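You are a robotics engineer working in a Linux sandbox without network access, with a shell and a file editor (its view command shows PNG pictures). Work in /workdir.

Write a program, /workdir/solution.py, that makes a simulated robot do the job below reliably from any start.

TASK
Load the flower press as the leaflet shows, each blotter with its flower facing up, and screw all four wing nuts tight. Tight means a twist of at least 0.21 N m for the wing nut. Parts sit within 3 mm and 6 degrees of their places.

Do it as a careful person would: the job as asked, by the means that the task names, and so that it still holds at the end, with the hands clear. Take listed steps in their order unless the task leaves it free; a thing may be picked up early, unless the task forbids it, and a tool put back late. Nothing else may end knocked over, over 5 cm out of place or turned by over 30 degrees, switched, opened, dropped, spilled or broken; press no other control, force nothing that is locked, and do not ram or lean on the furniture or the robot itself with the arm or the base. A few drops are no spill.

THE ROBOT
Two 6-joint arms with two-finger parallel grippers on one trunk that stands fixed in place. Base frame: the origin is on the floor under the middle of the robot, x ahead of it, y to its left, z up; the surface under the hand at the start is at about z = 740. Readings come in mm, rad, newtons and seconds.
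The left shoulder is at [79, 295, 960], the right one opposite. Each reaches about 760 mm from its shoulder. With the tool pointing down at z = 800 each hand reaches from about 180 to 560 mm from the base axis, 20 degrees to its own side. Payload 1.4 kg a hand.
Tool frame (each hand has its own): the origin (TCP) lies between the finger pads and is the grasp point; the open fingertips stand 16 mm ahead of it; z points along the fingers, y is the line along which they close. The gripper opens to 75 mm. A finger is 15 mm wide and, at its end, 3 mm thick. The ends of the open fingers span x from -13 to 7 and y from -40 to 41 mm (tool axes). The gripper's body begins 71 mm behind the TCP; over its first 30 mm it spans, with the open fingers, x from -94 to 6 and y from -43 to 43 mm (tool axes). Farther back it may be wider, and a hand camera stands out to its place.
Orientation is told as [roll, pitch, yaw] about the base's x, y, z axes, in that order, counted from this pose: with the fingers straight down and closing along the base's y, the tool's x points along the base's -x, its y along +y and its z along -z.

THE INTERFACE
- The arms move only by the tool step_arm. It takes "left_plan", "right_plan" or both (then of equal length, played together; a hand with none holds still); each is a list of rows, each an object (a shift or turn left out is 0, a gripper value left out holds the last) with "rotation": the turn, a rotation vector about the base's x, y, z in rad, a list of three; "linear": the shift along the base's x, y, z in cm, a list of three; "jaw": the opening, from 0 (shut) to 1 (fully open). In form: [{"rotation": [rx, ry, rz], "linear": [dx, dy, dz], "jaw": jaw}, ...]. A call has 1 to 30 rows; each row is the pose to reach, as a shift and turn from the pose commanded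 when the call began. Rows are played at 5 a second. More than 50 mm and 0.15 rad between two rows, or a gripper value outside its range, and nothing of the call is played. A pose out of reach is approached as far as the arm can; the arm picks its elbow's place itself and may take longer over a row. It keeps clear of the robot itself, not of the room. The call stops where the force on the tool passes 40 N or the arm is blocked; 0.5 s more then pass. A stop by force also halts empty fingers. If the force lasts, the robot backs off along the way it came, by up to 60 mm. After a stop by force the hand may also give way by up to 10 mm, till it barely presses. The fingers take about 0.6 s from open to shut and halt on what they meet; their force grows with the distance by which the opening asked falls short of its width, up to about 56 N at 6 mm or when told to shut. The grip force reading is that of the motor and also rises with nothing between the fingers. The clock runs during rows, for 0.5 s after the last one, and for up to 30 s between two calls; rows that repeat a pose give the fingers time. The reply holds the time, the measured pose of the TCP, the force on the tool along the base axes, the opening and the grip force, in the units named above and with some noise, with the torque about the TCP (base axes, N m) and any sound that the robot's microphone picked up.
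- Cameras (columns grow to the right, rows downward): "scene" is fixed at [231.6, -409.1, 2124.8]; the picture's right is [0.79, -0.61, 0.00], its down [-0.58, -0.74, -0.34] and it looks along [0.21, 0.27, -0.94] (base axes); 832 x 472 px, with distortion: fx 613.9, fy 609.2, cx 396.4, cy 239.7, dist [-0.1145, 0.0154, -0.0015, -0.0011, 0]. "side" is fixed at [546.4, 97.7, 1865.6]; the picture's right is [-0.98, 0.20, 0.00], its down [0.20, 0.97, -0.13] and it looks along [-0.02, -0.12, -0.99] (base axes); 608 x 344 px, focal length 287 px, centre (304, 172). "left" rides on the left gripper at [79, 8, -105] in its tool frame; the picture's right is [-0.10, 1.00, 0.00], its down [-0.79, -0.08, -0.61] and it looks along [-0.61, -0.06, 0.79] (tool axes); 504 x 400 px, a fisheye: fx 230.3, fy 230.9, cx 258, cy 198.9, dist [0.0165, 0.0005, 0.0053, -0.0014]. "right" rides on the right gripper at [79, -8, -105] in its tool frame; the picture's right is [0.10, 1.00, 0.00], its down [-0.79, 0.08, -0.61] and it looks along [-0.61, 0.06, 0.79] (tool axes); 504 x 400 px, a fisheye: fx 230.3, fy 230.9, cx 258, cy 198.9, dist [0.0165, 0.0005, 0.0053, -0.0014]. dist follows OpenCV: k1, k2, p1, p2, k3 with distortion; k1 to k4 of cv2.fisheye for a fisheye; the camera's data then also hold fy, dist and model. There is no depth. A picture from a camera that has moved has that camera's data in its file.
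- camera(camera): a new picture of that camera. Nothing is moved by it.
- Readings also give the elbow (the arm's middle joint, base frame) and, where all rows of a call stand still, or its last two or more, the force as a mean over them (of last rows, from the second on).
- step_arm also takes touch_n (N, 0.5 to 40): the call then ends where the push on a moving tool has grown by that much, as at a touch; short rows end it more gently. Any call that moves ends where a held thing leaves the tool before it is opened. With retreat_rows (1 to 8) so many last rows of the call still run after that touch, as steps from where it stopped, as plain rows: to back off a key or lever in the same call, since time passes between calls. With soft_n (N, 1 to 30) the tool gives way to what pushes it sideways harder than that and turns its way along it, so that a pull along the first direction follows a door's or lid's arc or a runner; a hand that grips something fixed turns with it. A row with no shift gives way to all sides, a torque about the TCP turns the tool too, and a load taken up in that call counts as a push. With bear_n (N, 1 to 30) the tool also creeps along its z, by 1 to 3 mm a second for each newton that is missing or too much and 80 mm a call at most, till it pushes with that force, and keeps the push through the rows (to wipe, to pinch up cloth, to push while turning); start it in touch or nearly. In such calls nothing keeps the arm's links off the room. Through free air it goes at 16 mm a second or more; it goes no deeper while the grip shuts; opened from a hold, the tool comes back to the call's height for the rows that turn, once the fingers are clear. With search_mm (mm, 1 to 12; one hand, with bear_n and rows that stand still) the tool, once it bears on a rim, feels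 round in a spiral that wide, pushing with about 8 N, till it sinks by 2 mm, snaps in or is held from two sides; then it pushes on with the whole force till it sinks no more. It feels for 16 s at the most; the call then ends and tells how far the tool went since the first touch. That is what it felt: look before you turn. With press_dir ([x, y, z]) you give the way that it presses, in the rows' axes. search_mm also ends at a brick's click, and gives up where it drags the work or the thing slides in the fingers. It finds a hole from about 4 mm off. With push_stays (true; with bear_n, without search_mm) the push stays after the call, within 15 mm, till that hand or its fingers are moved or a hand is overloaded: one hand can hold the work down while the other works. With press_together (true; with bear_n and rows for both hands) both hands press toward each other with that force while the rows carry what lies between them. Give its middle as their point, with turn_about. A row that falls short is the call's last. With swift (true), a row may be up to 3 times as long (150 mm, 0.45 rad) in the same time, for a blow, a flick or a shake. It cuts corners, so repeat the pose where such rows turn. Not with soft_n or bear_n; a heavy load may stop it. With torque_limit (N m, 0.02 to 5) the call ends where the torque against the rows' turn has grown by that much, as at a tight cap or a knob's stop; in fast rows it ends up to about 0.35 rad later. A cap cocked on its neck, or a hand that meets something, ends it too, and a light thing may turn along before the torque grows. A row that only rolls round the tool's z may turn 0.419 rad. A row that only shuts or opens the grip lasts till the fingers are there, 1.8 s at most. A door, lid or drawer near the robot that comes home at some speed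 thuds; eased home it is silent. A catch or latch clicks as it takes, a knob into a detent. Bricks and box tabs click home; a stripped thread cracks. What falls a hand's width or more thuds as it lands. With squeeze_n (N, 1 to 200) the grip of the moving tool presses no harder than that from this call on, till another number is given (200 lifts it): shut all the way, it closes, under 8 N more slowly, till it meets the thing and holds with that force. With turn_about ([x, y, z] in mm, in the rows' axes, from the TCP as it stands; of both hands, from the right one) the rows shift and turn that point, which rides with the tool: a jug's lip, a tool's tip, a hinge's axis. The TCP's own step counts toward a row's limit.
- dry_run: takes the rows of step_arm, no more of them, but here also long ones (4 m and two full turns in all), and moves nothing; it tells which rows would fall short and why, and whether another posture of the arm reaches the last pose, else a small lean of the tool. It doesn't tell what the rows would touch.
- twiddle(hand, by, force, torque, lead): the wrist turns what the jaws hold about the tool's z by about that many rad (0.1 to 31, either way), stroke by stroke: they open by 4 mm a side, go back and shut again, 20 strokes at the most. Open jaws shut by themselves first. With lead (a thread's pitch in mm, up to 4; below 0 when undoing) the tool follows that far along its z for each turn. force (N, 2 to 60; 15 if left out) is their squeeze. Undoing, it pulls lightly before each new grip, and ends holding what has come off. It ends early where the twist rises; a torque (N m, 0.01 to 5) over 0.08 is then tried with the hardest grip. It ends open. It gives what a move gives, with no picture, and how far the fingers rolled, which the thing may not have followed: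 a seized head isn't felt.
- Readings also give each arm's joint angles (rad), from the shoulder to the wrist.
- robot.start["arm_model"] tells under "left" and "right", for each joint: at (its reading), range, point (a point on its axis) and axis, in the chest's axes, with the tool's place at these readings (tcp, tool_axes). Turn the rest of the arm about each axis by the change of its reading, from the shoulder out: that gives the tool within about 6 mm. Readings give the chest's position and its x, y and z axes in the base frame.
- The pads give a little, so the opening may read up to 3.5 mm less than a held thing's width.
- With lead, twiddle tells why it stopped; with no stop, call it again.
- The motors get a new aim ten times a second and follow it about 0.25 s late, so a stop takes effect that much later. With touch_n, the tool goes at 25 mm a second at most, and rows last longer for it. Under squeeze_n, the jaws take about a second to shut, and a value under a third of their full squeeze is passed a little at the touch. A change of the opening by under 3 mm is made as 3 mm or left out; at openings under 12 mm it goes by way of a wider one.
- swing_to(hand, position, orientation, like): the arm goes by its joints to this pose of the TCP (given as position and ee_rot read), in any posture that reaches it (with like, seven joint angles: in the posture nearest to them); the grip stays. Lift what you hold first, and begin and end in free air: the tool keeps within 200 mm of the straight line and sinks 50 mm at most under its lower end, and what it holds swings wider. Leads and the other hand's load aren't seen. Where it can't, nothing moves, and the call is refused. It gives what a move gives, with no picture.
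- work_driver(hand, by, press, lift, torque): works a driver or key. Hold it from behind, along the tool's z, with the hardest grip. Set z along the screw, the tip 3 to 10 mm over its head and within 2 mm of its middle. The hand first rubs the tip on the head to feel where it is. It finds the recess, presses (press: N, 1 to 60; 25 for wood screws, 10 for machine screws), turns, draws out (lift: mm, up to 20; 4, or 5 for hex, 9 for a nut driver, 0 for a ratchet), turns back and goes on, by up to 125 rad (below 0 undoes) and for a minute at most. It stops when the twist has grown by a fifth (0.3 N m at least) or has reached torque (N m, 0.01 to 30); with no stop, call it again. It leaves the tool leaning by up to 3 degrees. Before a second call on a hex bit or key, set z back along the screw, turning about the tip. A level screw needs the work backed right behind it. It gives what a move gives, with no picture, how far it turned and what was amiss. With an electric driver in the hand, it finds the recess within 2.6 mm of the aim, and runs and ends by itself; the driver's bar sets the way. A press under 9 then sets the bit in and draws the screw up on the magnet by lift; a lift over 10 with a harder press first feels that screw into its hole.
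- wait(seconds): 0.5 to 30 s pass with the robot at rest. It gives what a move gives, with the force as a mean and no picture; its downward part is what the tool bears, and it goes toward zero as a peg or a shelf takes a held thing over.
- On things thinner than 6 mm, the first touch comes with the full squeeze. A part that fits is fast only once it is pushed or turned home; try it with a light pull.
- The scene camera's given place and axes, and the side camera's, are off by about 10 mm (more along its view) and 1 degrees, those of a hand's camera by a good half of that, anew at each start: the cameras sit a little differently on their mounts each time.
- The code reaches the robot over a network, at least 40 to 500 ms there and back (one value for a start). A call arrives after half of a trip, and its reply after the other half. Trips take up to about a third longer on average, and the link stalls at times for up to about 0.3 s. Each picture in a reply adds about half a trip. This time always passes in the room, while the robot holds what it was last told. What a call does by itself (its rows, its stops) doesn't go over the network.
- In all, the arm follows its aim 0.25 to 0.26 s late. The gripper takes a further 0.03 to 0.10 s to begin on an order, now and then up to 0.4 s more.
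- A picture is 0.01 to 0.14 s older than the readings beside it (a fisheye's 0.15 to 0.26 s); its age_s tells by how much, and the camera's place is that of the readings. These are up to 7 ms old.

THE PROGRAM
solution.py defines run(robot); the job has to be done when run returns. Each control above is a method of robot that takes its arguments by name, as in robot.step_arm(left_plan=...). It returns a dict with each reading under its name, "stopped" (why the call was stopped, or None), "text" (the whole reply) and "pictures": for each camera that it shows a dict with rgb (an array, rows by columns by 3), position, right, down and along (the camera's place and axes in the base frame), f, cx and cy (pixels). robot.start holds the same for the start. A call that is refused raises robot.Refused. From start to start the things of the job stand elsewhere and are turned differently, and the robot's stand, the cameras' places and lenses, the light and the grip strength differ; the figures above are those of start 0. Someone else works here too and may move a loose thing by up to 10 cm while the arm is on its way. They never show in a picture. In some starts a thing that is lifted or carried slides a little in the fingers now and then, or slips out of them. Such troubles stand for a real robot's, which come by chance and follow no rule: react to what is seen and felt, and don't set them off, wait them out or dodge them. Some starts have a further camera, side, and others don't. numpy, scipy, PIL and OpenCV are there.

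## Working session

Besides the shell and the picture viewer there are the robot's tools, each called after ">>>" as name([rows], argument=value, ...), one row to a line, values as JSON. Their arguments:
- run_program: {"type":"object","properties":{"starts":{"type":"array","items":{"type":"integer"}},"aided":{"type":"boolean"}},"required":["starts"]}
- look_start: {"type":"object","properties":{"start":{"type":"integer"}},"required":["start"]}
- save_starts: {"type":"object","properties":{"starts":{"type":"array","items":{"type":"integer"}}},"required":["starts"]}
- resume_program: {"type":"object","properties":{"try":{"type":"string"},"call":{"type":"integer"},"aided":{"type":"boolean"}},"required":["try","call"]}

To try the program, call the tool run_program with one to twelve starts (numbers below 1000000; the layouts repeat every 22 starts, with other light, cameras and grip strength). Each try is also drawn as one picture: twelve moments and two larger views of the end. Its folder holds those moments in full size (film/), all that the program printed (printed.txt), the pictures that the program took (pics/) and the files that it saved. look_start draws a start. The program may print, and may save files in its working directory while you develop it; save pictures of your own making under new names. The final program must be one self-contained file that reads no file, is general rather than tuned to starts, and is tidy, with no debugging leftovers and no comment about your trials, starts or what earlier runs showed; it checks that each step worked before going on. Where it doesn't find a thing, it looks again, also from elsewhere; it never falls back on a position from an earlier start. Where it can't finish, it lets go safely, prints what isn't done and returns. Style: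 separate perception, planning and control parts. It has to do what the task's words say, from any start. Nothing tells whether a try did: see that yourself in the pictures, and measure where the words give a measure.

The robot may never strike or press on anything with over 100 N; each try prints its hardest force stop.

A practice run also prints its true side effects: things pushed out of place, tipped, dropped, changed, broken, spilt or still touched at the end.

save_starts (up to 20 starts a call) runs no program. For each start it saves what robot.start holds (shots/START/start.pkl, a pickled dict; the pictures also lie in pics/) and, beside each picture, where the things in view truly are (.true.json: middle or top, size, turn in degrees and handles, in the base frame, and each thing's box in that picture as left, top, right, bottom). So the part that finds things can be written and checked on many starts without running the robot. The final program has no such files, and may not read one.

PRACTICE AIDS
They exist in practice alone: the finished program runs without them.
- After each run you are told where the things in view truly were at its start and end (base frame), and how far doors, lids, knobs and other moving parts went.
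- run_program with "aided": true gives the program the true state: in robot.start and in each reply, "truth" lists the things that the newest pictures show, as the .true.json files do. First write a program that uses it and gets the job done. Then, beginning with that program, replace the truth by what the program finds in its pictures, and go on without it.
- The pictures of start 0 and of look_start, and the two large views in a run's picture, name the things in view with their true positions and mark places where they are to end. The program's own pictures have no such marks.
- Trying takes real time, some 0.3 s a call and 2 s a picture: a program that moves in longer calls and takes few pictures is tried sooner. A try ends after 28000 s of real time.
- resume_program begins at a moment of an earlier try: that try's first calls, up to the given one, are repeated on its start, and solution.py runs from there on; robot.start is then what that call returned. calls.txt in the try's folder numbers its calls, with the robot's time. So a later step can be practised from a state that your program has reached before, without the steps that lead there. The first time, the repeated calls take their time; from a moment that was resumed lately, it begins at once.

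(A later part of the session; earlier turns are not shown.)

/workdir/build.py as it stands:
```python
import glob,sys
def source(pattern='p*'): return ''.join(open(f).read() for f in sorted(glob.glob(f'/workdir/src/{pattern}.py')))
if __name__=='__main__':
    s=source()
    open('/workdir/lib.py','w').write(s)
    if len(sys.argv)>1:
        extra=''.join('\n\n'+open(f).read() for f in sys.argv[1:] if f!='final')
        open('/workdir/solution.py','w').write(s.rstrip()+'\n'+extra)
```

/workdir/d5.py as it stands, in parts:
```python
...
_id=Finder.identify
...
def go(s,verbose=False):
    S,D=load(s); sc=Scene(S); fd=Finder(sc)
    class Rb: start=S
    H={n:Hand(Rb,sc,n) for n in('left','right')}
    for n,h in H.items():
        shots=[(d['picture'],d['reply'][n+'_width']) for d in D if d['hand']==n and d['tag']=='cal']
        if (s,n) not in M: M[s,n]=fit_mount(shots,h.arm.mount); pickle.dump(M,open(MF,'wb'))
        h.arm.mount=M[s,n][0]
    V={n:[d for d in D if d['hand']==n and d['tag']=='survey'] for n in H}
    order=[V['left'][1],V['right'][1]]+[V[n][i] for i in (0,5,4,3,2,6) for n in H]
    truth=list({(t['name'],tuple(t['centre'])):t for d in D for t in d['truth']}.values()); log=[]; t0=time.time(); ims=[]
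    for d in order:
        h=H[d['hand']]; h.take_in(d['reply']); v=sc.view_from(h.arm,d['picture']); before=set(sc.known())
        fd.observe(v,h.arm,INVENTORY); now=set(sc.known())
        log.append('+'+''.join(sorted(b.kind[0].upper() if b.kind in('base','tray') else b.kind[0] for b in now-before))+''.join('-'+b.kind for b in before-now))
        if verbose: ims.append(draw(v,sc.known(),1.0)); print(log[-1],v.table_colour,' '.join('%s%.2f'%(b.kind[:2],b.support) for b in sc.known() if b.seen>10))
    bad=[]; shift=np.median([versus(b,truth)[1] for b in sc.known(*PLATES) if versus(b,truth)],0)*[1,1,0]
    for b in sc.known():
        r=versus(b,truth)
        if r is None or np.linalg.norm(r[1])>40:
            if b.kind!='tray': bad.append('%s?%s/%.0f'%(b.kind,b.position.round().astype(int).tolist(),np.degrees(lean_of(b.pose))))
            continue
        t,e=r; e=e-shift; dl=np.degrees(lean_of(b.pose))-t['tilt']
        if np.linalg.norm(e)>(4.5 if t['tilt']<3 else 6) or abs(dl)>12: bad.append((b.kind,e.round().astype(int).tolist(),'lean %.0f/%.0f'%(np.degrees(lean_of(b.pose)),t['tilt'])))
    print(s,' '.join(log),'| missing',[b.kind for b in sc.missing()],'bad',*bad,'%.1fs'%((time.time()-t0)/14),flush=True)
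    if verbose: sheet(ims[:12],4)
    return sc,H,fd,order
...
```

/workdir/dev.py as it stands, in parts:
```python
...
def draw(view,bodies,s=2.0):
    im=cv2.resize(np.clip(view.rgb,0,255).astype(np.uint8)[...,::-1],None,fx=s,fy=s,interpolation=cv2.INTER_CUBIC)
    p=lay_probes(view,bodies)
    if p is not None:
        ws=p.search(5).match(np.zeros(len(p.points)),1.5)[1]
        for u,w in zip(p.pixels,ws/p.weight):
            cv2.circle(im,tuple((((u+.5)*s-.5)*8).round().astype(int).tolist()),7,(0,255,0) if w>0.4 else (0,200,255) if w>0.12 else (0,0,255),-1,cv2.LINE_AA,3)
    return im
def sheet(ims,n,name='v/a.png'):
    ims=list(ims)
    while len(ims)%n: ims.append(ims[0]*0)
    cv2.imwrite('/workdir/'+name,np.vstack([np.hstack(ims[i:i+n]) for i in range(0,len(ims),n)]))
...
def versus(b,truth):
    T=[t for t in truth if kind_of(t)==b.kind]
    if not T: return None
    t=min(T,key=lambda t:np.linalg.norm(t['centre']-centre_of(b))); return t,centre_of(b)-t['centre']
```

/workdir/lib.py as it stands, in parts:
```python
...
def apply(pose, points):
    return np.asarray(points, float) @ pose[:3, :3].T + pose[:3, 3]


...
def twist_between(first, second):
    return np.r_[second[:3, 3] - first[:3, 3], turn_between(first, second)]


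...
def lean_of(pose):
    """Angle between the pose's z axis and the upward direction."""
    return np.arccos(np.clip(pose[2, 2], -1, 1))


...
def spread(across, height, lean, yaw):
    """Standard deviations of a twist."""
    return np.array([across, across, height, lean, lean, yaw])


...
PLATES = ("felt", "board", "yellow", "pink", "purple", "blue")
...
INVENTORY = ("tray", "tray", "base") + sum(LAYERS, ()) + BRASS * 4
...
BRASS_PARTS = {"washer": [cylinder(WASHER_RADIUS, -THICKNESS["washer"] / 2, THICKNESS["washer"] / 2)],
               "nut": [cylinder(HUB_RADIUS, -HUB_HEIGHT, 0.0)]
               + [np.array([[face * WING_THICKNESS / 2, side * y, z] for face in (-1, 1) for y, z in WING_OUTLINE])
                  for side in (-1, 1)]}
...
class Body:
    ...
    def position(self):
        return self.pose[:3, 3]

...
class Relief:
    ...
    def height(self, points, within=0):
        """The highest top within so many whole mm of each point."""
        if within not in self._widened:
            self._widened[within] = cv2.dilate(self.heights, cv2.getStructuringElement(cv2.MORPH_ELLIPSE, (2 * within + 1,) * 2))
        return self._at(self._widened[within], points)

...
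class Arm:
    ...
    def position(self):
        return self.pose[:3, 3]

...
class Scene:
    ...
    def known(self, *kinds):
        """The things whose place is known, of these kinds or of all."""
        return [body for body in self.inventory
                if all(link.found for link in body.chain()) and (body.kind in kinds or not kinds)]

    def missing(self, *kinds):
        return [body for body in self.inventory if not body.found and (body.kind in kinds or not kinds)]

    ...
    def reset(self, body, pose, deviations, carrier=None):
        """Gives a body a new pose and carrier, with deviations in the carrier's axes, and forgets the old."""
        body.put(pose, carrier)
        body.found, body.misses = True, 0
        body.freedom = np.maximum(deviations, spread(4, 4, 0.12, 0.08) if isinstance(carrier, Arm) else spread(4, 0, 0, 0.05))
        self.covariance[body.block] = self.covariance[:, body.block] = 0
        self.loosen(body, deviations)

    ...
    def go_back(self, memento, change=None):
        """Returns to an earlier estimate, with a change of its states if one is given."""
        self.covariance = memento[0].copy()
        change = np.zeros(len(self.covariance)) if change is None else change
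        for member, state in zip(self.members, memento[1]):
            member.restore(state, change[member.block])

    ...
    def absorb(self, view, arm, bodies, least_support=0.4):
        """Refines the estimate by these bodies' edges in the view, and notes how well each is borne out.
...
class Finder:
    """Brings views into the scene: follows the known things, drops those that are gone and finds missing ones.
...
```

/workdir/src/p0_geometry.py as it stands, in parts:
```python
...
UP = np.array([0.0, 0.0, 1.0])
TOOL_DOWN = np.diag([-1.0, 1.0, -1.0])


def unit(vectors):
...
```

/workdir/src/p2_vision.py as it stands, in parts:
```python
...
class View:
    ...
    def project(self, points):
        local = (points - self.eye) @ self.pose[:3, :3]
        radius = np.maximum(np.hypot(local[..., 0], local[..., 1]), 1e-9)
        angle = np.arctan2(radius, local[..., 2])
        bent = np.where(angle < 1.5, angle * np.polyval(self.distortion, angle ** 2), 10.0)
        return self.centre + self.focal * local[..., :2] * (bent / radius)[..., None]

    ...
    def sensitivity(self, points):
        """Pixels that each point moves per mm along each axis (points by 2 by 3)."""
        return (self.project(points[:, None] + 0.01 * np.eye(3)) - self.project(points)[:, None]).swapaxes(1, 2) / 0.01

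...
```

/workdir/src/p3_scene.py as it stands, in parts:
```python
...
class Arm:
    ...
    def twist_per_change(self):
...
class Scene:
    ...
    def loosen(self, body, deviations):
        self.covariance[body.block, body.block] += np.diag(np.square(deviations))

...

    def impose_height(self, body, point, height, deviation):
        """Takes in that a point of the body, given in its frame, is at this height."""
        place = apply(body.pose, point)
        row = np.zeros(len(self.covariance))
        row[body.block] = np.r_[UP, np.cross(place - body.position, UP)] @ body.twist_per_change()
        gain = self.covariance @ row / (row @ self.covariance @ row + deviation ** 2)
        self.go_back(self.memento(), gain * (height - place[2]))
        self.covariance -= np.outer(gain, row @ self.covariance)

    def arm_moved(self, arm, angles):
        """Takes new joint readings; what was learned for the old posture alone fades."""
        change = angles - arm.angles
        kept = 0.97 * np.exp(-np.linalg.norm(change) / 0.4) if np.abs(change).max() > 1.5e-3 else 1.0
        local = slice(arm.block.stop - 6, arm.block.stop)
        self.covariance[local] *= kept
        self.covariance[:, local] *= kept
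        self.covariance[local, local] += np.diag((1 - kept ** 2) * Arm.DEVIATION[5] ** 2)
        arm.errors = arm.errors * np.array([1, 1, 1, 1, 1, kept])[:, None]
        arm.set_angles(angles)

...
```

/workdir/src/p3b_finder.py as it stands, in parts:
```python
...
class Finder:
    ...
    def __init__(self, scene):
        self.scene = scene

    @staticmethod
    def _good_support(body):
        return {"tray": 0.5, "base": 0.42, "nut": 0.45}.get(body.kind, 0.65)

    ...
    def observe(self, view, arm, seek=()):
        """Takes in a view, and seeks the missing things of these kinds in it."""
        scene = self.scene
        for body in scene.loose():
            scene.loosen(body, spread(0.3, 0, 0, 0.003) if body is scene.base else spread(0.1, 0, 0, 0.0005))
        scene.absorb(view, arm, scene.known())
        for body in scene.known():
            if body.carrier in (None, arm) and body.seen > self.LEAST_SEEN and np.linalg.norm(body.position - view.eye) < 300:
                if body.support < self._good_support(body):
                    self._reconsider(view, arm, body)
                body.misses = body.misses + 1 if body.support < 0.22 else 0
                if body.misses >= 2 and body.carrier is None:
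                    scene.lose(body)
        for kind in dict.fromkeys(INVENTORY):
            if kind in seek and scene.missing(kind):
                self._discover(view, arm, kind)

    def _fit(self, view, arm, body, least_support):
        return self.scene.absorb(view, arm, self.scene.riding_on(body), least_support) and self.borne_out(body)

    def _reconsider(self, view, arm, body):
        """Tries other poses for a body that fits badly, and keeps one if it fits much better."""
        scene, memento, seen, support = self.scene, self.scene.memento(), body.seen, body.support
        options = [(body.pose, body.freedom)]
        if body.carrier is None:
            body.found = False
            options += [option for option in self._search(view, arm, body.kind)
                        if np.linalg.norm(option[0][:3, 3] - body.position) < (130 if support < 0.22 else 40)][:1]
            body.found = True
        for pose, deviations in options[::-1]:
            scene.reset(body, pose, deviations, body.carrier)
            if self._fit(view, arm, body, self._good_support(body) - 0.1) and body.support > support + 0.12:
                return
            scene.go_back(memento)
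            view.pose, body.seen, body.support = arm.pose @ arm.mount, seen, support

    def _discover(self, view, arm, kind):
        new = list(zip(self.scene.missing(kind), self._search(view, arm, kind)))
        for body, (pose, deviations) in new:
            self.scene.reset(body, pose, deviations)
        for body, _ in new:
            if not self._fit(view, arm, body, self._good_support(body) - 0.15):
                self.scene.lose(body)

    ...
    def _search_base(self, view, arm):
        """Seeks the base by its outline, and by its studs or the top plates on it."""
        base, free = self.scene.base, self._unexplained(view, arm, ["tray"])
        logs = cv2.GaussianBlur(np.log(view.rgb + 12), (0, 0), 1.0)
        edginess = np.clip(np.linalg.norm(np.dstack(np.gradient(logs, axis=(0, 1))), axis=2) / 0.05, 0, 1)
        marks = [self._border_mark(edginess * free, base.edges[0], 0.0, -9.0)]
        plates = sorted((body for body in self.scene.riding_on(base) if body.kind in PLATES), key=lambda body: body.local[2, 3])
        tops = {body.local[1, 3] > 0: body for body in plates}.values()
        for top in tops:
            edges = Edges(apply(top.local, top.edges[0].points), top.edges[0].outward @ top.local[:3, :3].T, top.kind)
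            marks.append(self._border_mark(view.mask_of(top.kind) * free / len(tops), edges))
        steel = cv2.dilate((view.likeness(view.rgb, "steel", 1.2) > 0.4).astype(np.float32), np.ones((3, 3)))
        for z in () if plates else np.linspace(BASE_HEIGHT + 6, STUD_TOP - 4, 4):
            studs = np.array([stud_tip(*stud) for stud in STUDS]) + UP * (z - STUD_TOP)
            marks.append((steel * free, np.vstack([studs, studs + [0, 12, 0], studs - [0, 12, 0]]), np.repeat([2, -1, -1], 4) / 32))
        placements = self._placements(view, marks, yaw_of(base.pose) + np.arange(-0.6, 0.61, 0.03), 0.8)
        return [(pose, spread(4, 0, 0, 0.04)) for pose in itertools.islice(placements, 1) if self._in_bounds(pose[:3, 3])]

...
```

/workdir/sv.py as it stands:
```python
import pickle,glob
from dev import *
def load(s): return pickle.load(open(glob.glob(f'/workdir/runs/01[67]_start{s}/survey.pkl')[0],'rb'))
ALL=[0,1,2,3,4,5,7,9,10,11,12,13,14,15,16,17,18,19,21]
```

```bash
cd /workdir; python - <<'E'
p='/workdir/src/p3b_finder.py'; s=open(p).read()
s=s.replace('''        scene.absorb(view, arm, scene.known())
        for body in scene.known():
            if body.carrier in''','''        bodies = [body for body in scene.known() if self.linked or self.found_by[body] is arm]
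        scene.absorb(view, arm, bodies)
        for body in bodies:
            if body.carrier in''')
s=s.replace('''        self.scene = scene

    @staticmethod
    def _good''','''        self.scene = scene
        self.linked, self.found_by = False, {}

    @staticmethod
    def _good''')
s=s.replace('''    def _fit(self''','''    def link(self, view, arm):
        """Ties the two arms' estimates together, by an observed view that shows much of what the other found."""
        memento = self.scene.memento()
        bodies = [body for body in self.scene.known() if self.found_by[body] is not arm]
        self.linked = self.scene.absorb(view, arm, bodies, 0.5) and sum(body.seen for body in bodies) > 120
        if not self.linked:
            self.scene.go_back(memento)

    def _fit(self''')
s=s.replace('''            self.scene.reset(body, pose, deviations)
        for body, _ in new:''','''            self.scene.reset(body, pose, deviations)
            self.found_by[body] = arm
        for body, _ in new:''')
open(p,'w').write(s)
p='/workdir/d5.py'; s=open(p).read()
s=s.replace("[V[n][i] for i in (0,5,4,3,2,6) for n in H]","[V[n][i] for i in (4,0,5,3,2,6) for n in H]")
s=s.replace("fd.observe(v,h.arm,INVENTORY); now=set(sc.known())","""fd.observe(v,h.arm,INVENTORY if fd.linked else ('tray',)+PLATES if len(log)<2 else ('base',))
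        if len(log)>=2 and not fd.linked: fd.link(v,h.arm); log[-1]+=' L%d/%d'%(fd.linked,sum(b.seen for b in sc.known() if fd.found_by[b] is not h.arm))
        now=set(sc.known())""")
s=s.replace("bad.append((b.kind,e.round().astype(int).tolist(),'lean %.0f/%.0f'%(np.degrees(lean_of(b.pose)),t['tilt'])))","bad.append('%s%s%.0f/%.0f'%(b.kind[:3],str(e.round().astype(int).tolist()).replace(' ',''),np.degrees(lean_of(b.pose)),t['tilt']))")
s=s.replace("""shift=np.median([versus(b,truth)[1] for b in sc.known(*PLATES) if versus(b,truth)],0)*[1,1,0]""","""E=np.array([np.r_[versus(b,truth)[1],b.position] for b in sc.known(*PLATES) if versus(b,truth)]); E=E[np.linalg.norm(E[:,:3],axis=1)<30]; rot=np.polyfit(E[:,4],E[:,0],1); shift=lambda p: np.array([np.polyval(rot,p[1]),np.median(E[:,1])-rot[0]*(p[0]-E[:,3].mean()),0])""").replace("e=e-shift;","e=e-shift(b.position);")
s=s.replace("if b.kind!='tray': bad.append(","if b.kind!='tray' and not (b.kind=='nut' and lean_of(b.pose)<.1): bad.append(")
s=s.replace("[b.kind for b in sc.missing()]","*[b.kind for b in sc.missing()]")
open(p,'w').write(s)
E
cat > all5.sh <<'E'
export OMP_NUM_THREADS=1; python build.py; (python d5.py 0,1,2,3,4,5,7,9,10,11 > o1.txt 2>&1 &  python d5.py 12,13,14,15,16,17,18,19,21 > o2.txt 2>&1; wait); cat o1.txt o2.txt | cut -c1-260
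E
bash all5.sh
```

```text
0 +Tbffff +Tbbppy L0/77 +B L1/246 + + + +nww +ww + + + + + + | missing nut nut nut bad 0.6s
1 +Tbffff +Tbbppy L0/64 +B L1/323 + + +n +ww +nww + + + + + + | missing nut nut bad nut?[321, -213, 747]/94 0.6s
2 +Tbffff +Tbbppy L0/15 +B L0/245 + L0/0 + L0/155 + L0/0 + L0/235 + L0/0 + L0/66 + L0/0 + L0/0 + L0/0 + L0/42 + | missing washer nut washer nut washer nut washer nut bad bas[-12,8,0]0/0 fel[-1,9,0]0/0 fel[2,9,0]0/0 pin[1,-10,0]0/0 blu[-2,-9,0]0/0 fel[4,9,0]0/0
3 +Tffff +Tbbppy L1/128 +B +nww +bn + +nww + + + + + + + | missing nut bad 0.7s
4 +Tbffff +Tbbppy L0/86 +B L0/294 + L0/0 + L0/120 + L0/26 + L0/187 + L0/0 + L0/58 + L0/0 + L0/0 + L0/0 + L0/0 + | missing washer nut washer nut washer nut washer nut bad bas[-5,6,0]0/0 fel[-1,7,0]0/0 fel[0,7,0]0/0 pin[4,-8,0]0/0 blu[-11,-6,0]0/0 fel[-2,6,0]0/0
5 +Tbffff +Tbbppy L0/86 +B L0/161 + L0/6 + L0/61 + L0/45 + L0/118 + L0/0 + L0/26 + L0/0 + L0/0 + L0/0 + L0/0 + | missing washer nut washer nut washer nut washer nut bad bas[-1,11,0]0/0 fel[0,12,0]0/0 fel[0,12,0]0/0 pin[0,-13,0]0/0 blu[-3,-12,0]0/0 fel[0,12,0]0
7 +Tbffff +Tbbppy L0/41 +B L1/293 + + + +w +nww + + + + + + | missing nut nut washer nut bad 0.5s
9 +Tbffff +Tbbppy L0/55 +B L0/288 + L0/0 + L0/103 + L0/7 + L0/245 + L0/0 + L0/49 + L0/0 + L0/0 + L0/0 + L0/63 + | missing washer nut washer nut washer nut washer nut bad bas[13,-35,0]0/0 fel[3,32,0]0/0 fel[5,32,0]0/0 pin[-7,0,0]0/0 fel[1,33,0]0/0 fel[7,-34,0]0
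10 +Tbffff +Tbbppy L0/194 +B L0/83 + L0/47 + L0/61 + L0/121 + L0/137 + L0/8 + L0/24 + L0/0 + L0/0 + L0/0 + L0/0 + | missing washer nut washer nut washer nut washer nut bad bas[-15,-10,0]0/0 fel[5,-9,0]0/0 fel[-4,-9,0]0/0 pin[1,10,0]0/0 blu[-2,9,0]0/0 fel[-1,-9
11 +Tbffff +Tbbppy L1/350 +B +nnnww + + +nww + + + + + + + | missing bad nut?[508, 45, 747]/91 nut?[364, 12, 752]/95 nut?[451, -114, 763]/89 nut?[515, 275, 752]/91 0.6s
12 +Tbffff +Tbbppy L1/251 +B +ww + + +nw + + + + + +w + | missing nut nut nut bad 0.6s
13 +Tbffff +Tbbppy L0/179 +B L0/140 + L0/45 + L0/75 + L0/111 + L0/126 + L0/13 + L0/31 + L0/0 + L0/0 + L0/0 + L0/0 + | missing washer nut washer nut washer nut washer nut bad bas[-7,-15,0]0/0 fel[3,-13,0]0/0 fel[-1,-13,0]0/0 pin[0,14,0]0/0 blu[5,13,0]0/0 fel[2,
14 +Tbffff +Tbppy L0/21 +B L0/309 + L0/0 + L0/170 + L0/13 + L0/274 + L0/0 + L0/92 + L0/0 + L0/8 + L0/0 + L0/43 + | missing board washer nut washer nut washer nut washer nut bad bas[-22,1,0]0/0 pin[1,6,0]0/0 blu[1,6,0]0/0 fel[9,0,0]0/0 fel[-6,0,0]0/0 yel[1,5,0]
15 +Tbffff +Tbbppy L0/100 +B L1/292 + +w +nw +nw +nw + + + + + + | missing nut bad 0.6s
16 +Tbffff +Tbbppy L0/70 +B L0/223 + L0/0 + L0/86 + L0/19 + L0/164 + L0/0 + L0/43 + L0/0 + L0/0 + L0/0 + L0/8 + | missing washer nut washer nut washer nut washer nut bad bas[-4,9,0]0/0 fel[0,11,0]0/0 fel[-1,10,0]0/0 pin[0,-11,0]0/0 blu[-2,-10,0]0/0 fel[0,10,0]
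17 +Tbffff +Tbbppy L1/378 +B +nww + + +nnww + + + + + + + | missing nut bad nut?[333, 0, 752]/95 0.7s
18 +Tbffff +Tbbppy L1/163 +B +nww + + +nww + + + + + + + | missing nut nut bad 0.6s
19 +Tbffff +Tbppy L1/222 +B +bww + + + + + + + + + + | missing nut nut washer nut washer nut bad 0.7s
21 +Tbfff +Tbppy L1/168 +B +bnww + + +n + + + + + +ww + | missing felt nut nut bad fel[0,6,0]1/0 nut?[454, -82, 747]/95 1.3s
```

```bash
cd /workdir; python - <<'E'
p='/workdir/src/p3b_finder.py'; s=open(p).read()
a=s.index('    def link('); b=s.index('    def _fit(')
s=s[:a]+'''    def link(self, view, arm):
        """Ties the two arms' estimates together, by an observed view of the base that the other arm has found."""
        scene, memento = self.scene, self.scene.memento()
        for pose, deviations in self._search_base(view, arm):
            scene.impose_sighting(scene.base, arm, pose, deviations + spread(0, 3, 0.03, 0))
            self.linked = self._fit(view, arm, scene.base, self._good_support(scene.base))
        if not self.linked:
            scene.go_back(memento)

'''+s[b:]
open(p,'w').write(s)
p='/workdir/src/p3_scene.py'; s=open(p).read()
a=s.index('    def impose_height('); b=s.index('    def arm_moved(')
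s=s[:a]+'''    def _impose(self, rows, surprise, deviations):
        gain = self.covariance @ rows.T @ np.linalg.inv(rows @ self.covariance @ rows.T + np.diag(np.square(deviations)))
        self.go_back(self.memento(), gain @ surprise)
        self.covariance -= gain @ rows @ self.covariance

    def impose_height(self, body, point, height, deviation):
        """Takes in that a point of the body, given in its frame, is at this height."""
        place = apply(body.pose, point)
        rows = np.zeros((1, len(self.covariance)))
        rows[0, body.block] = np.r_[UP, np.cross(place - body.position, UP)] @ body.twist_per_change()
        self._impose(rows, [height - place[2]], [deviation])

    def impose_sighting(self, body, arm, pose, deviations):
        """Takes in that a body on the table has this pose as reckoned from the arm."""
        rows, twists = np.zeros((6, len(self.covariance))), arm.twist_per_change()
        rows[:, body.block], rows[:, arm.block] = np.eye(6), -twists
        rows[:3, arm.block] -= np.cross(twists[3:].T, body.position - arm.position).T
        self._impose(rows, twist_between(body.pose, pose), deviations)

'''+s[b:]
open(p,'w').write(s)
p='/workdir/d5.py'; s=open(p).read()
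s=s.replace("if len(log)>=2 and not fd.linked: fd.link(v,h.arm); log[-1]+=' L%d/%d'%(fd.linked,sum(b.seen for b in sc.known() if fd.found_by[b] is not h.arm))","if not fd.linked and sc.base.found and fd.found_by[sc.base] is not h.arm: fd.link(v,h.arm); log[-1]+=' L%d/%.2f'%(fd.linked,sc.base.support)")
open(p,'w').write(s)
E
bash all5.sh
```

```text
0 +Tbffff +Tbbppy +B L1/0.55 + + + +nww +ww + + + + + + | missing nut nut nut bad 0.6s
1 +Tbffff +Tbbppy +B L1/0.52 + + +n +ww +nww + + + + + + | missing nut nut bad nut?[321, -213, 747]/94 0.5s
2 +Tbffff +Tbbppy +B L0/0.65 + + L0/0.89 + + L0/0.78 + + L0/0.90 + + L0/0.00 + + L0/0.00 + | missing washer nut washer nut washer nut washer nut bad bas[-12,8,0]0/0 fel[-1,9,0]0/0 fel[2,9,0]0/0 pin[1,-10,0]0/0 blu[-2,-9,0]0/0 fel[4,9,0]0/0 fel[-3,9,0]0/0 yel[2
3 +Tffff +Tbbppy +B L0/0.51 + + L0/0.75 + + L0/0.78 + + L0/0.82 + + L0/0.00 + + L0/0.73 + | missing board washer nut washer nut washer nut washer nut bad bas[-2,5,0]0/0 fel[-1,6,0]0/0 fel[-1,6,0]0/0 fel[0,6,0]0/0 fel[0,6,0]0/0 0.6s
4 +Tbffff +Tbbppy +B L0/0.62 + + L0/0.85 + + L0/0.09 + + L0/0.89 + + L0/0.00 + + L0/0.90 + | missing washer nut washer nut washer nut washer nut bad bas[-5,6,0]0/0 fel[-1,7,0]0/0 fel[0,7,0]0/0 pin[4,-8,0]0/0 blu[-11,-6,0]0/0 fel[-2,6,0]0/0 fel[0,6,0]0/0 yel[11
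5 +Tbffff +Tbbppy +B L0/0.22 + + L0/0.26 + + L0/0.82 + + L0/0.75 + + L0/0.00 + + L0/0.85 + | missing washer nut washer nut washer nut washer nut bad bas[-1,11,0]0/0 fel[0,12,0]0/0 fel[0,12,0]0/0 pin[0,-13,0]0/0 blu[-3,-12,0]0/0 fel[0,12,0]0/0 fel[0,12,0]0/0 ye
7 +Tbffff +Tbbppy +B L1/0.59 + + + +w +nww + + + + + + | missing nut nut washer nut bad 0.5s
9 +Tbffff +Tbbppy +B L0/0.28 + + L1/0.44 + +nw +nww + + + + + + | missing nut washer nut bad bas[-40,-35,0]0/0 fel[-94,34,0]0/0 fel[-85,34,0]0/0 pin[-11,8,9]9/0 blu[6,-1,0]0/0 fel[-104,35,0]0/0 fel[-76,-33,0]0/0 yel[9,-21,5]8/0 pur[-5,-2,0]0/0 boa[-67,-33,0]0/
10 +Tbffff +Tbbppy +B L0/0.12 + + L0/0.62 + + L0/0.26 + + L0/0.86 + + L0/0.00 + + L0/0.70 + | missing washer nut washer nut washer nut washer nut bad bas[-15,-10,0]0/0 fel[5,-9,0]0/0 fel[-4,-9,0]0/0 pin[1,10,0]0/0 blu[-2,9,0]0/0 fel[-1,-9,0]0/0 fel[2,-9,0]0/0 
11 +Tbffff +Tbbppy +B L1/0.85 + + + +nnnwwww + + + + + + + | missing nut bad nut?[507, 46, 747]/92 nut?[362, 13, 753]/95 nut?[513, 275, 751]/90 0.5s
12 +Tbffff +Tbbppy +B L0/0.72 + + L0/0.68 + + L1/0.82 + + + + + +ww + | missing nut nut washer nut washer nut bad 0.5s
13 +Tbffff +Tbbppy +B L0/0.17 + + L0/0.14 + + L0/0.10 + + L0/0.77 + + L0/0.00 + + L0/0.80 + | missing washer nut washer nut washer nut washer nut bad bas[-7,-15,0]0/0 fel[3,-13,0]0/0 fel[-1,-13,0]0/0 pin[0,14,0]0/0 blu[5,13,0]0/0 fel[2,-13,0]0/0 fel[0,-13,0]0/
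14 +Tbffff +Tbppy +B L0/0.20 + + L0/0.39 + + L0/0.21 + + L1/0.43 + + +b + +ww | missing nut nut washer nut washer nut bad bas[-13,-2,0]0/0 blu[5,4,0]0/0 fel[6,-2,0]0/0 pur[3,4,0]0/0 boa[-6,-2,0]0/0 was[-6,1,0]0/0 was[-6,3,0]0/0 0.8s
15 +Tbffff +Tbbppy +B L1/0.55 + +w +nw +nw +nw + + + + + + | missing nut bad 0.6s
16 +Tbffff +Tbbppy +B L0/0.23 + + L0/0.30 + + L0/0.28 + + L0/0.37 + + L0/0.00 + + L0/0.89 + | missing washer nut washer nut washer nut washer nut bad bas[-4,9,0]0/0 fel[0,11,0]0/0 fel[-1,10,0]0/0 pin[0,-11,0]0/0 blu[-2,-10,0]0/0 fel[0,10,0]0/0 fel[1,10,0]0/0 y
17 +Tbffff +Tbbppy +B L0/0.70 + + L1/0.85 + +nnwwww + + + + + + + | missing nut nut bad 0.6s
18 +Tbffff +Tbbppy +B L1/0.68 + + + +nww +w + + + + + + | missing nut nut washer nut bad 0.6s
19 +Tbffff +Tbppy +B L0/0.62 + + L0/0.55 + + L0/0.51 + + L0/0.78 + + L0/0.97 + + L0/0.66 + | missing board washer nut washer nut washer nut washer nut bad bas[-6,2,0]0/0 yel[5,-1,0]0/0 0.6s
21 +Tbfff +Tbppy +B L0/0.71 + + L0/0.55 + + L0/0.61 + + L0/0.84 + + L0/0.00 + + L0/0.70 + | missing felt board washer nut washer nut washer nut washer nut bad bas[6,7,0]0/0 fel[1,9,0]1/0 fel[-2,10,-1]0/0 fel[-1,9,0]1/0 yel[-5,-1,0]0/0 boa[2,9,0]0/0 0.6s
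```

```bash
cd /workdir; cat > d7.py <<'E'
import sys; args=sys.argv[1:]; sys.argv=['x','0,0']
from d5 import *
_pl=Finder._placements
def link(self,view,arm):
    sc=self.scene; c=self._search_base(view,arm); b=sc.base
    rows, twists = np.zeros((6, len(sc.covariance))), arm.twist_per_change()
    rows[:, b.block], rows[:, arm.block] = np.eye(6), -twists
    rows[:3, arm.block] -= np.cross(twists[3:].T, b.position - arm.position).T
    print('  rel sd',np.sqrt(np.diag(rows@sc.covariance@rows.T))*[1,1,1,57,57,57],'cand',[twist_between(b.pose,p)*[1,1,1,57,57,57] for p,_ in c])
    ims.append(draw(view,sc.known(),1.0)); _l(self,view,arm)
_l=Finder.link; Finder.link=link; ims=[]
for a in args:
    sc,*_=go(int(a)); print((sc.arms['left'].errors/Arm.DEVIATION).round(1)[[0,3]].ravel(),(sc.arms['right'].errors/Arm.DEVIATION).round(1)[[0,3]].ravel())
sheet([ims[i] for i in (0,1,6,7)],4)
E
export OMP_NUM_THREADS=1; python d7.py 5 13 | cut -c1-200
```

```text
  rel sd [3.71 1.96 1.39 0.22 0.19 0.69] cand [array([ 12.19, -25.08,   0.  ,   0.  ,  -0.  ,   0.  ])]
  rel sd [3.71 1.91 1.21 0.19 0.19 0.66] cand [array([ 10.61, -24.33,  -0.  ,   0.  ,  -0.  ,  -1.71])]
  rel sd [3.64 1.88 0.9  0.14 0.14 0.63] cand []
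  rel sd [3.67 1.96 1.09 0.17 0.19 0.66] cand []
  rel sd [3.79 2.3  1.61 0.21 0.23 0.7 ] cand []
  rel sd [3.6  1.92 0.76 0.13 0.12 0.69] cand []
5 +Tbffff +Tbbppy +B L0/0.22 + + L0/0.26 + + L0/0.82 + + L0/0.75 + + L0/0.00 + + L0/0.85 + | missing washer nut washer nut washer nut washer nut bad bas[-1,11,0]0/0 fel[0,12,0]0/0 fel[0,12,0]0/0 pin[0
[ 0.2 -0.3  0.1  0.6 -1.2 -0.1  1.3  1.8  0.1  0.1 -0.9 -0.1] [-2.9  0.2 -0.2  0.  -0.7 -1.4 -0.2  0.5  0.  -0.3 -1.7 -1.2]
  rel sd [3.83 2.11 1.39 0.25 0.19 0.68] cand [array([-5.27, 29.06,  0.  , -0.  , -0.  ,  3.42])]
  rel sd [3.74 2.05 1.17 0.19 0.17 0.67] cand [array([-2.11, 30.14, -0.  ,  0.  , -0.  ,  3.42])]
  rel sd [3.67 2.02 0.87 0.16 0.14 0.66] cand [array([-5.18, 28.56, -0.  ,  0.  , -0.  ,  3.42])]
  rel sd [3.71 2.08 0.92 0.15 0.17 0.68] cand []
  rel sd [3.77 2.14 1.3  0.19 0.21 0.72] cand []
  rel sd [3.64 2.04 0.8  0.15 0.12 0.68] cand []
13 +Tbffff +Tbbppy +B L0/0.17 + + L0/0.14 + + L0/0.10 + + L0/0.77 + + L0/0.00 + + L0/0.80 + | missing washer nut washer nut washer nut washer nut bad bas[-7,-15,0]0/0 fel[3,-13,0]0/0 fel[-1,-13,0]0/0 
[ 3.1  0.5 -0.4  0.7  0.2  0.8  1.2 -0.5  0.2 -0.8 -1.4 -1.3] [ 0.4  0.1 -0.3 -0.7 -0.7  0.4 -1.8 -0.8  0.2 -0.5 -1.3  0.1]
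```

View /workdir/v/a.png

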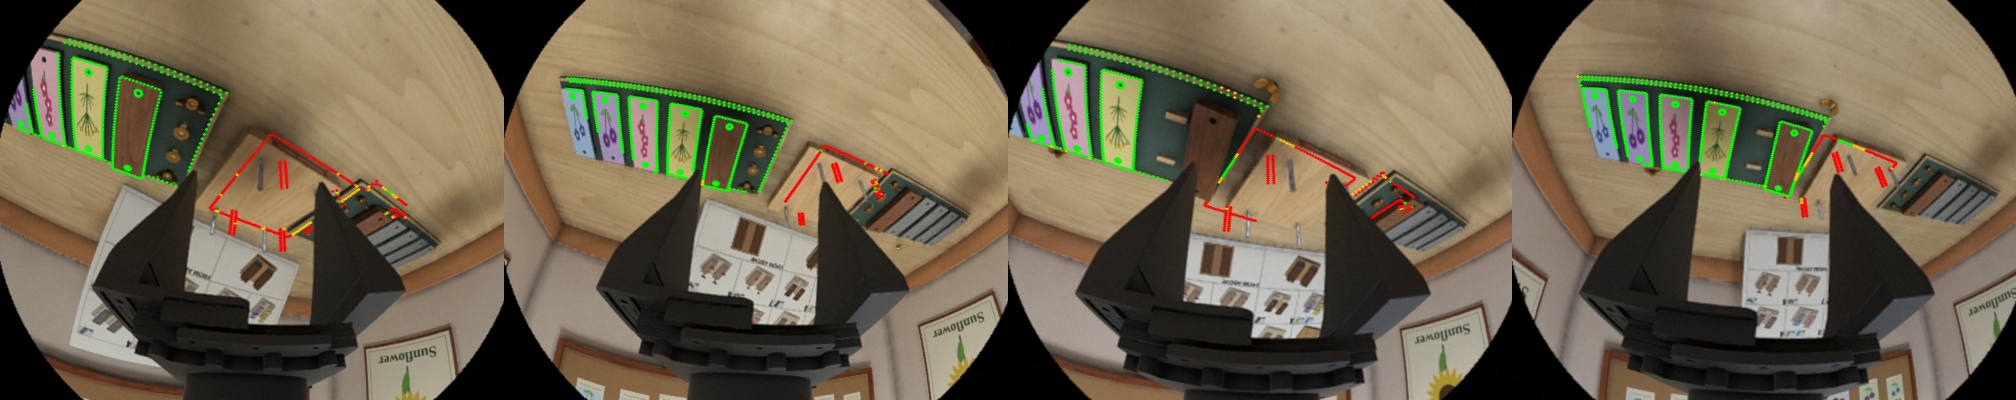

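```bash
cd /workdir; python - <<'E'
p='/workdir/src/p3_scene.py'; s=open(p).read()
a=s.index('    def impose_sighting('); b=s.index('    def arm_moved(')
s=s[:a]+'''    def impose_sighting(self, body, arm, pose, deviations):
        """Takes in a loose body's place and heading on the table, as reckoned from the arm."""
        rows, twists = np.zeros((6, len(self.covariance))), arm.twist_per_change()
        rows[:, body.block], rows[:, arm.block] = np.eye(6), -twists
        rows[:3, arm.block] -= np.cross(twists[3:].T, body.position - arm.position).T
        self._impose(rows[PLANAR], twist_between(body.pose, pose)[PLANAR], deviations[PLANAR])

    def sight(self, body, arm, pose, deviations):
        """Starts a loose body anew from a pose that is reckoned from the arm, and so shares its error."""
        self.reset(body, pose, deviations)
        self.loosen(body, spread(100, 0, 0, 1))
        self.impose_sighting(body, arm, pose, np.maximum(deviations, 0.01))

'''+s[b:]
open(p,'w').write(s)
p='/workdir/src/p0_geometry.py'; s=open(p).read()
s=s.replace('''TOOL_DOWN = np.diag([-1.0, 1.0, -1.0])
''','''TOOL_DOWN = np.diag([-1.0, 1.0, -1.0])
PLANAR = [0, 1, 5]
''')
open(p,'w').write(s)
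p='/workdir/src/p3b_finder.py'; s=open(p).read()
s=s.replace('''            scene.reset(body, pose, deviations, body.carrier)
''','''            if body.carrier:
                scene.loosen(body, deviations)
            else:
                scene.sight(body, arm, pose, deviations)
''')
s=s.replace('''            self.scene.reset(body, pose, deviations)
            self.found_by''','''            self.scene.sight(body, arm, pose, deviations)
            self.found_by''')
s=s.replace("pose, deviations + spread(0, 3, 0.03, 0))","pose, deviations)")
open(p,'w').write(s)
E
bash all5.sh
```

```text
0 +Tbffff +Tbbppy +B L1/0.55 + + + +nww +ww + + + + + + | missing nut nut nut bad 0.7s
1 +Tbffff +Tbbppy +B L1/0.54 + + +n +ww +nww + + + + + + | missing nut nut bad nut?[326, -203, 747]/94 0.6s
2 +Tbffff +Tbbppy +B L1/0.50 + + + +w +nww + + + + + + | missing nut nut washer nut bad 0.5s
3 +Tffff +Tbbppy +B L1/0.54 + +bn + +nww +w + + + + + + | missing nut washer nut bad 0.6s
4 +Tbffff +Tbbppy +B L1/0.56 + +w +nw +w +w + + + + + + | missing nut nut nut bad 0.6s
5 +Tbffff +Tbbppy +B L1/0.60 + + + +nww + + + + + + + | missing nut washer nut washer nut bad 0.6s
7 +Tbffff +Tbbppy +B L1/0.57 + + + +w +nnww + + + + + + | missing nut washer nut bad 0.5s
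9 +Tbfff +Tbbppy +B L1/0.52 + +f + +nw +nww + + + + + + | missing nut washer nut bad was[5,-4,-7]1/0 0.6s
10 +Tbffff +Tbbppy +B L1/0.74 + + + +nnwww +nw + + + + + + | missing nut bad nut?[600, 210, 752]/90 0.6s
11 +Tbffff +Tbbppy +B L1/0.87 + + + +nnnwwww + + + + + + + | missing nut bad nut?[518, 43, 747]/91 nut?[375, 6, 752]/95 nut?[520, 273, 751]/90 0.6s
12 +Tbffff +Tbbppy +B L0/0.70 + + L0/0.65 + + L0/0.49 + + L0/0.79 + + L0/0.00 + + L0/0.76 + | missing washer nut washer nut washer nut washer nut bad 0.6s
13 +Tbfff +Tbbppy +B L1/0.67 + + + +fnnnww + + + + + + + | missing washer washer nut bad was[5,1,-7]3/0 was[6,0,-7]2/0 nut[0,-1,-2]90/0 0.9s
14 +Tbffff +Tbppy +B L1/0.53 + + +b +nw +nnww + + + + + + | missing washer nut bad 0.7s
15 +Tbffff +Tbbppy +B L1/0.59 + +w +nw +nw +nw + + + + + + | missing nut bad 0.7s
16 +Tbffff +Tbbppy +B L1/0.53 + + +n +nnw +ww + + + + + + | missing washer nut bad nut?[609, 107, 752]/86 0.6s
17 +Tbffff +Tbbppy +B L0/0.69 + + L0/0.67 + + L0/0.68 + + L0/0.70 + + L0/0.89 + + L0/0.63 + | missing washer nut washer nut washer nut washer nut bad bas[5,-1,0]0/0 0.6s
18 +Tbffff +Tbbppy +B L1/0.69 + + + +nww +w + + + + + + | missing nut nut washer nut bad 0.7s
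19 +Tbffff +Tbppy +B L0/0.61 + + L0/0.57 + + L0/0.50 + + L0/0.79 + + L0/1.00 + + L0/0.67 + | missing board washer nut washer nut washer nut washer nut bad bas[9,0,0]0/0 0.6s
21 +Tbfff +Tbppy +B L0/0.72 + + L0/0.54 + + L0/0.61 + + L0/0.86 + + L0/0.00 + + L0/0.70 + | missing felt board washer nut washer nut washer nut washer nut bad bas[-5,-7,0]0/0 fel[-1,-5,0]0/0 boa[-2,-5,0]0/0 0.7s
```

```bash
cd /workdir; sed -i 's/np.arange(-0.6, 0.61, 0.03), 0.8)/np.arange(-0.6, 0.61, 0.03), 0.6)/' src/p3b_finder.py; python build.py; cat > d8.py <<'E'
import sys; args=sys.argv[1:]; sys.argv=['x','0,0']
from d5 import *
import d5
ims=[]; _fit=Finder._fit
def crop(v,p,im,r=26,n=120):
    c=v.project(np.array([p],float))[0]; s=np.linalg.norm(v.sensitivity(np.array([p],float))[0],axis=1).max(); k=n/(2*r*s)
    M=np.array([[k,0,n/2-k*c[0]],[0,k,n/2-k*c[1]]]); return cv2.warpAffine(im,M,(n,n),flags=cv2.INTER_CUBIC),M
def ident(self,si,spot):
    r=d5._id(self,si,spot); v,ev=si[0]; key=(id(v),tuple(spot.round()))
    if key not in done and r[0]>0.1:
        done.add(key); keep.append(v)
        a,M=crop(v,spot,np.clip(v.rgb[...,::-1]*1.4,0,255).astype(np.uint8)); b,_=crop(v,spot,np.dstack([np.clip(ev*150+100,0,255).astype(np.uint8)]*3))
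        for part in BRASS_PARTS[r[1]]: cv2.polylines(b,[cv2.convexHull((v.project(apply(r[2],part))@M[:,:2].T+M[:,2]).astype(np.int32))],True,(0,0,255))
        cv2.putText(b,'%s %.2f %d'%(r[1][0],r[0],np.linalg.norm(spot-v.eye)),(2,12),0,0.42,(0,255,255)); ims.append(np.hstack([a,b])); last[tuple(r[2][:3,3].round(2))]=ims[-1]
    return r
def fit(self,view,arm,body,least):
    k=tuple(body.position.round(2)); r=_fit(self,view,arm,body,least)
    if k in last: cv2.putText(last[k],'%d s%.2f n%d'%(r,body.support,body.seen),(2,114),0,0.42,(0,255,0) if r else (0,0,255))
    return r
Finder.identify=ident; Finder._fit=fit; done=set(); last={}; keep=[]
for a in args: go(int(a))
sheet(ims[:64],8)
E
export OMP_NUM_THREADS=1; python d8.py 0 2 4 5 13 | cut -c1-200
```

```text
0 +Tbffff +Tbbppy +B L1/0.55 + + + +nww +ww + + + + + + | missing nut nut nut bad 0.7s
2 +Tbffff +Tbbppy +B L1/0.50 + + + +w +nww + + + + + + | missing nut nut washer nut bad 0.6s
4 +Tbffff +Tbbppy +B L1/0.56 + +w +nw +w +w + + + + + + | missing nut nut nut bad 0.6s
5 +Tbffff +Tbbppy +B L1/0.60 + + + +nww + + + + + + + | missing nut washer nut washer nut bad 0.6s
13 +Tbfff +Tbbppy +B L1/0.67 + + + +fnnnww + + + + + + + | missing washer washer nut bad was[5,1,-7]3/0 was[6,0,-7]2/0 nut[0,-1,-2]90/0 0.9s
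```

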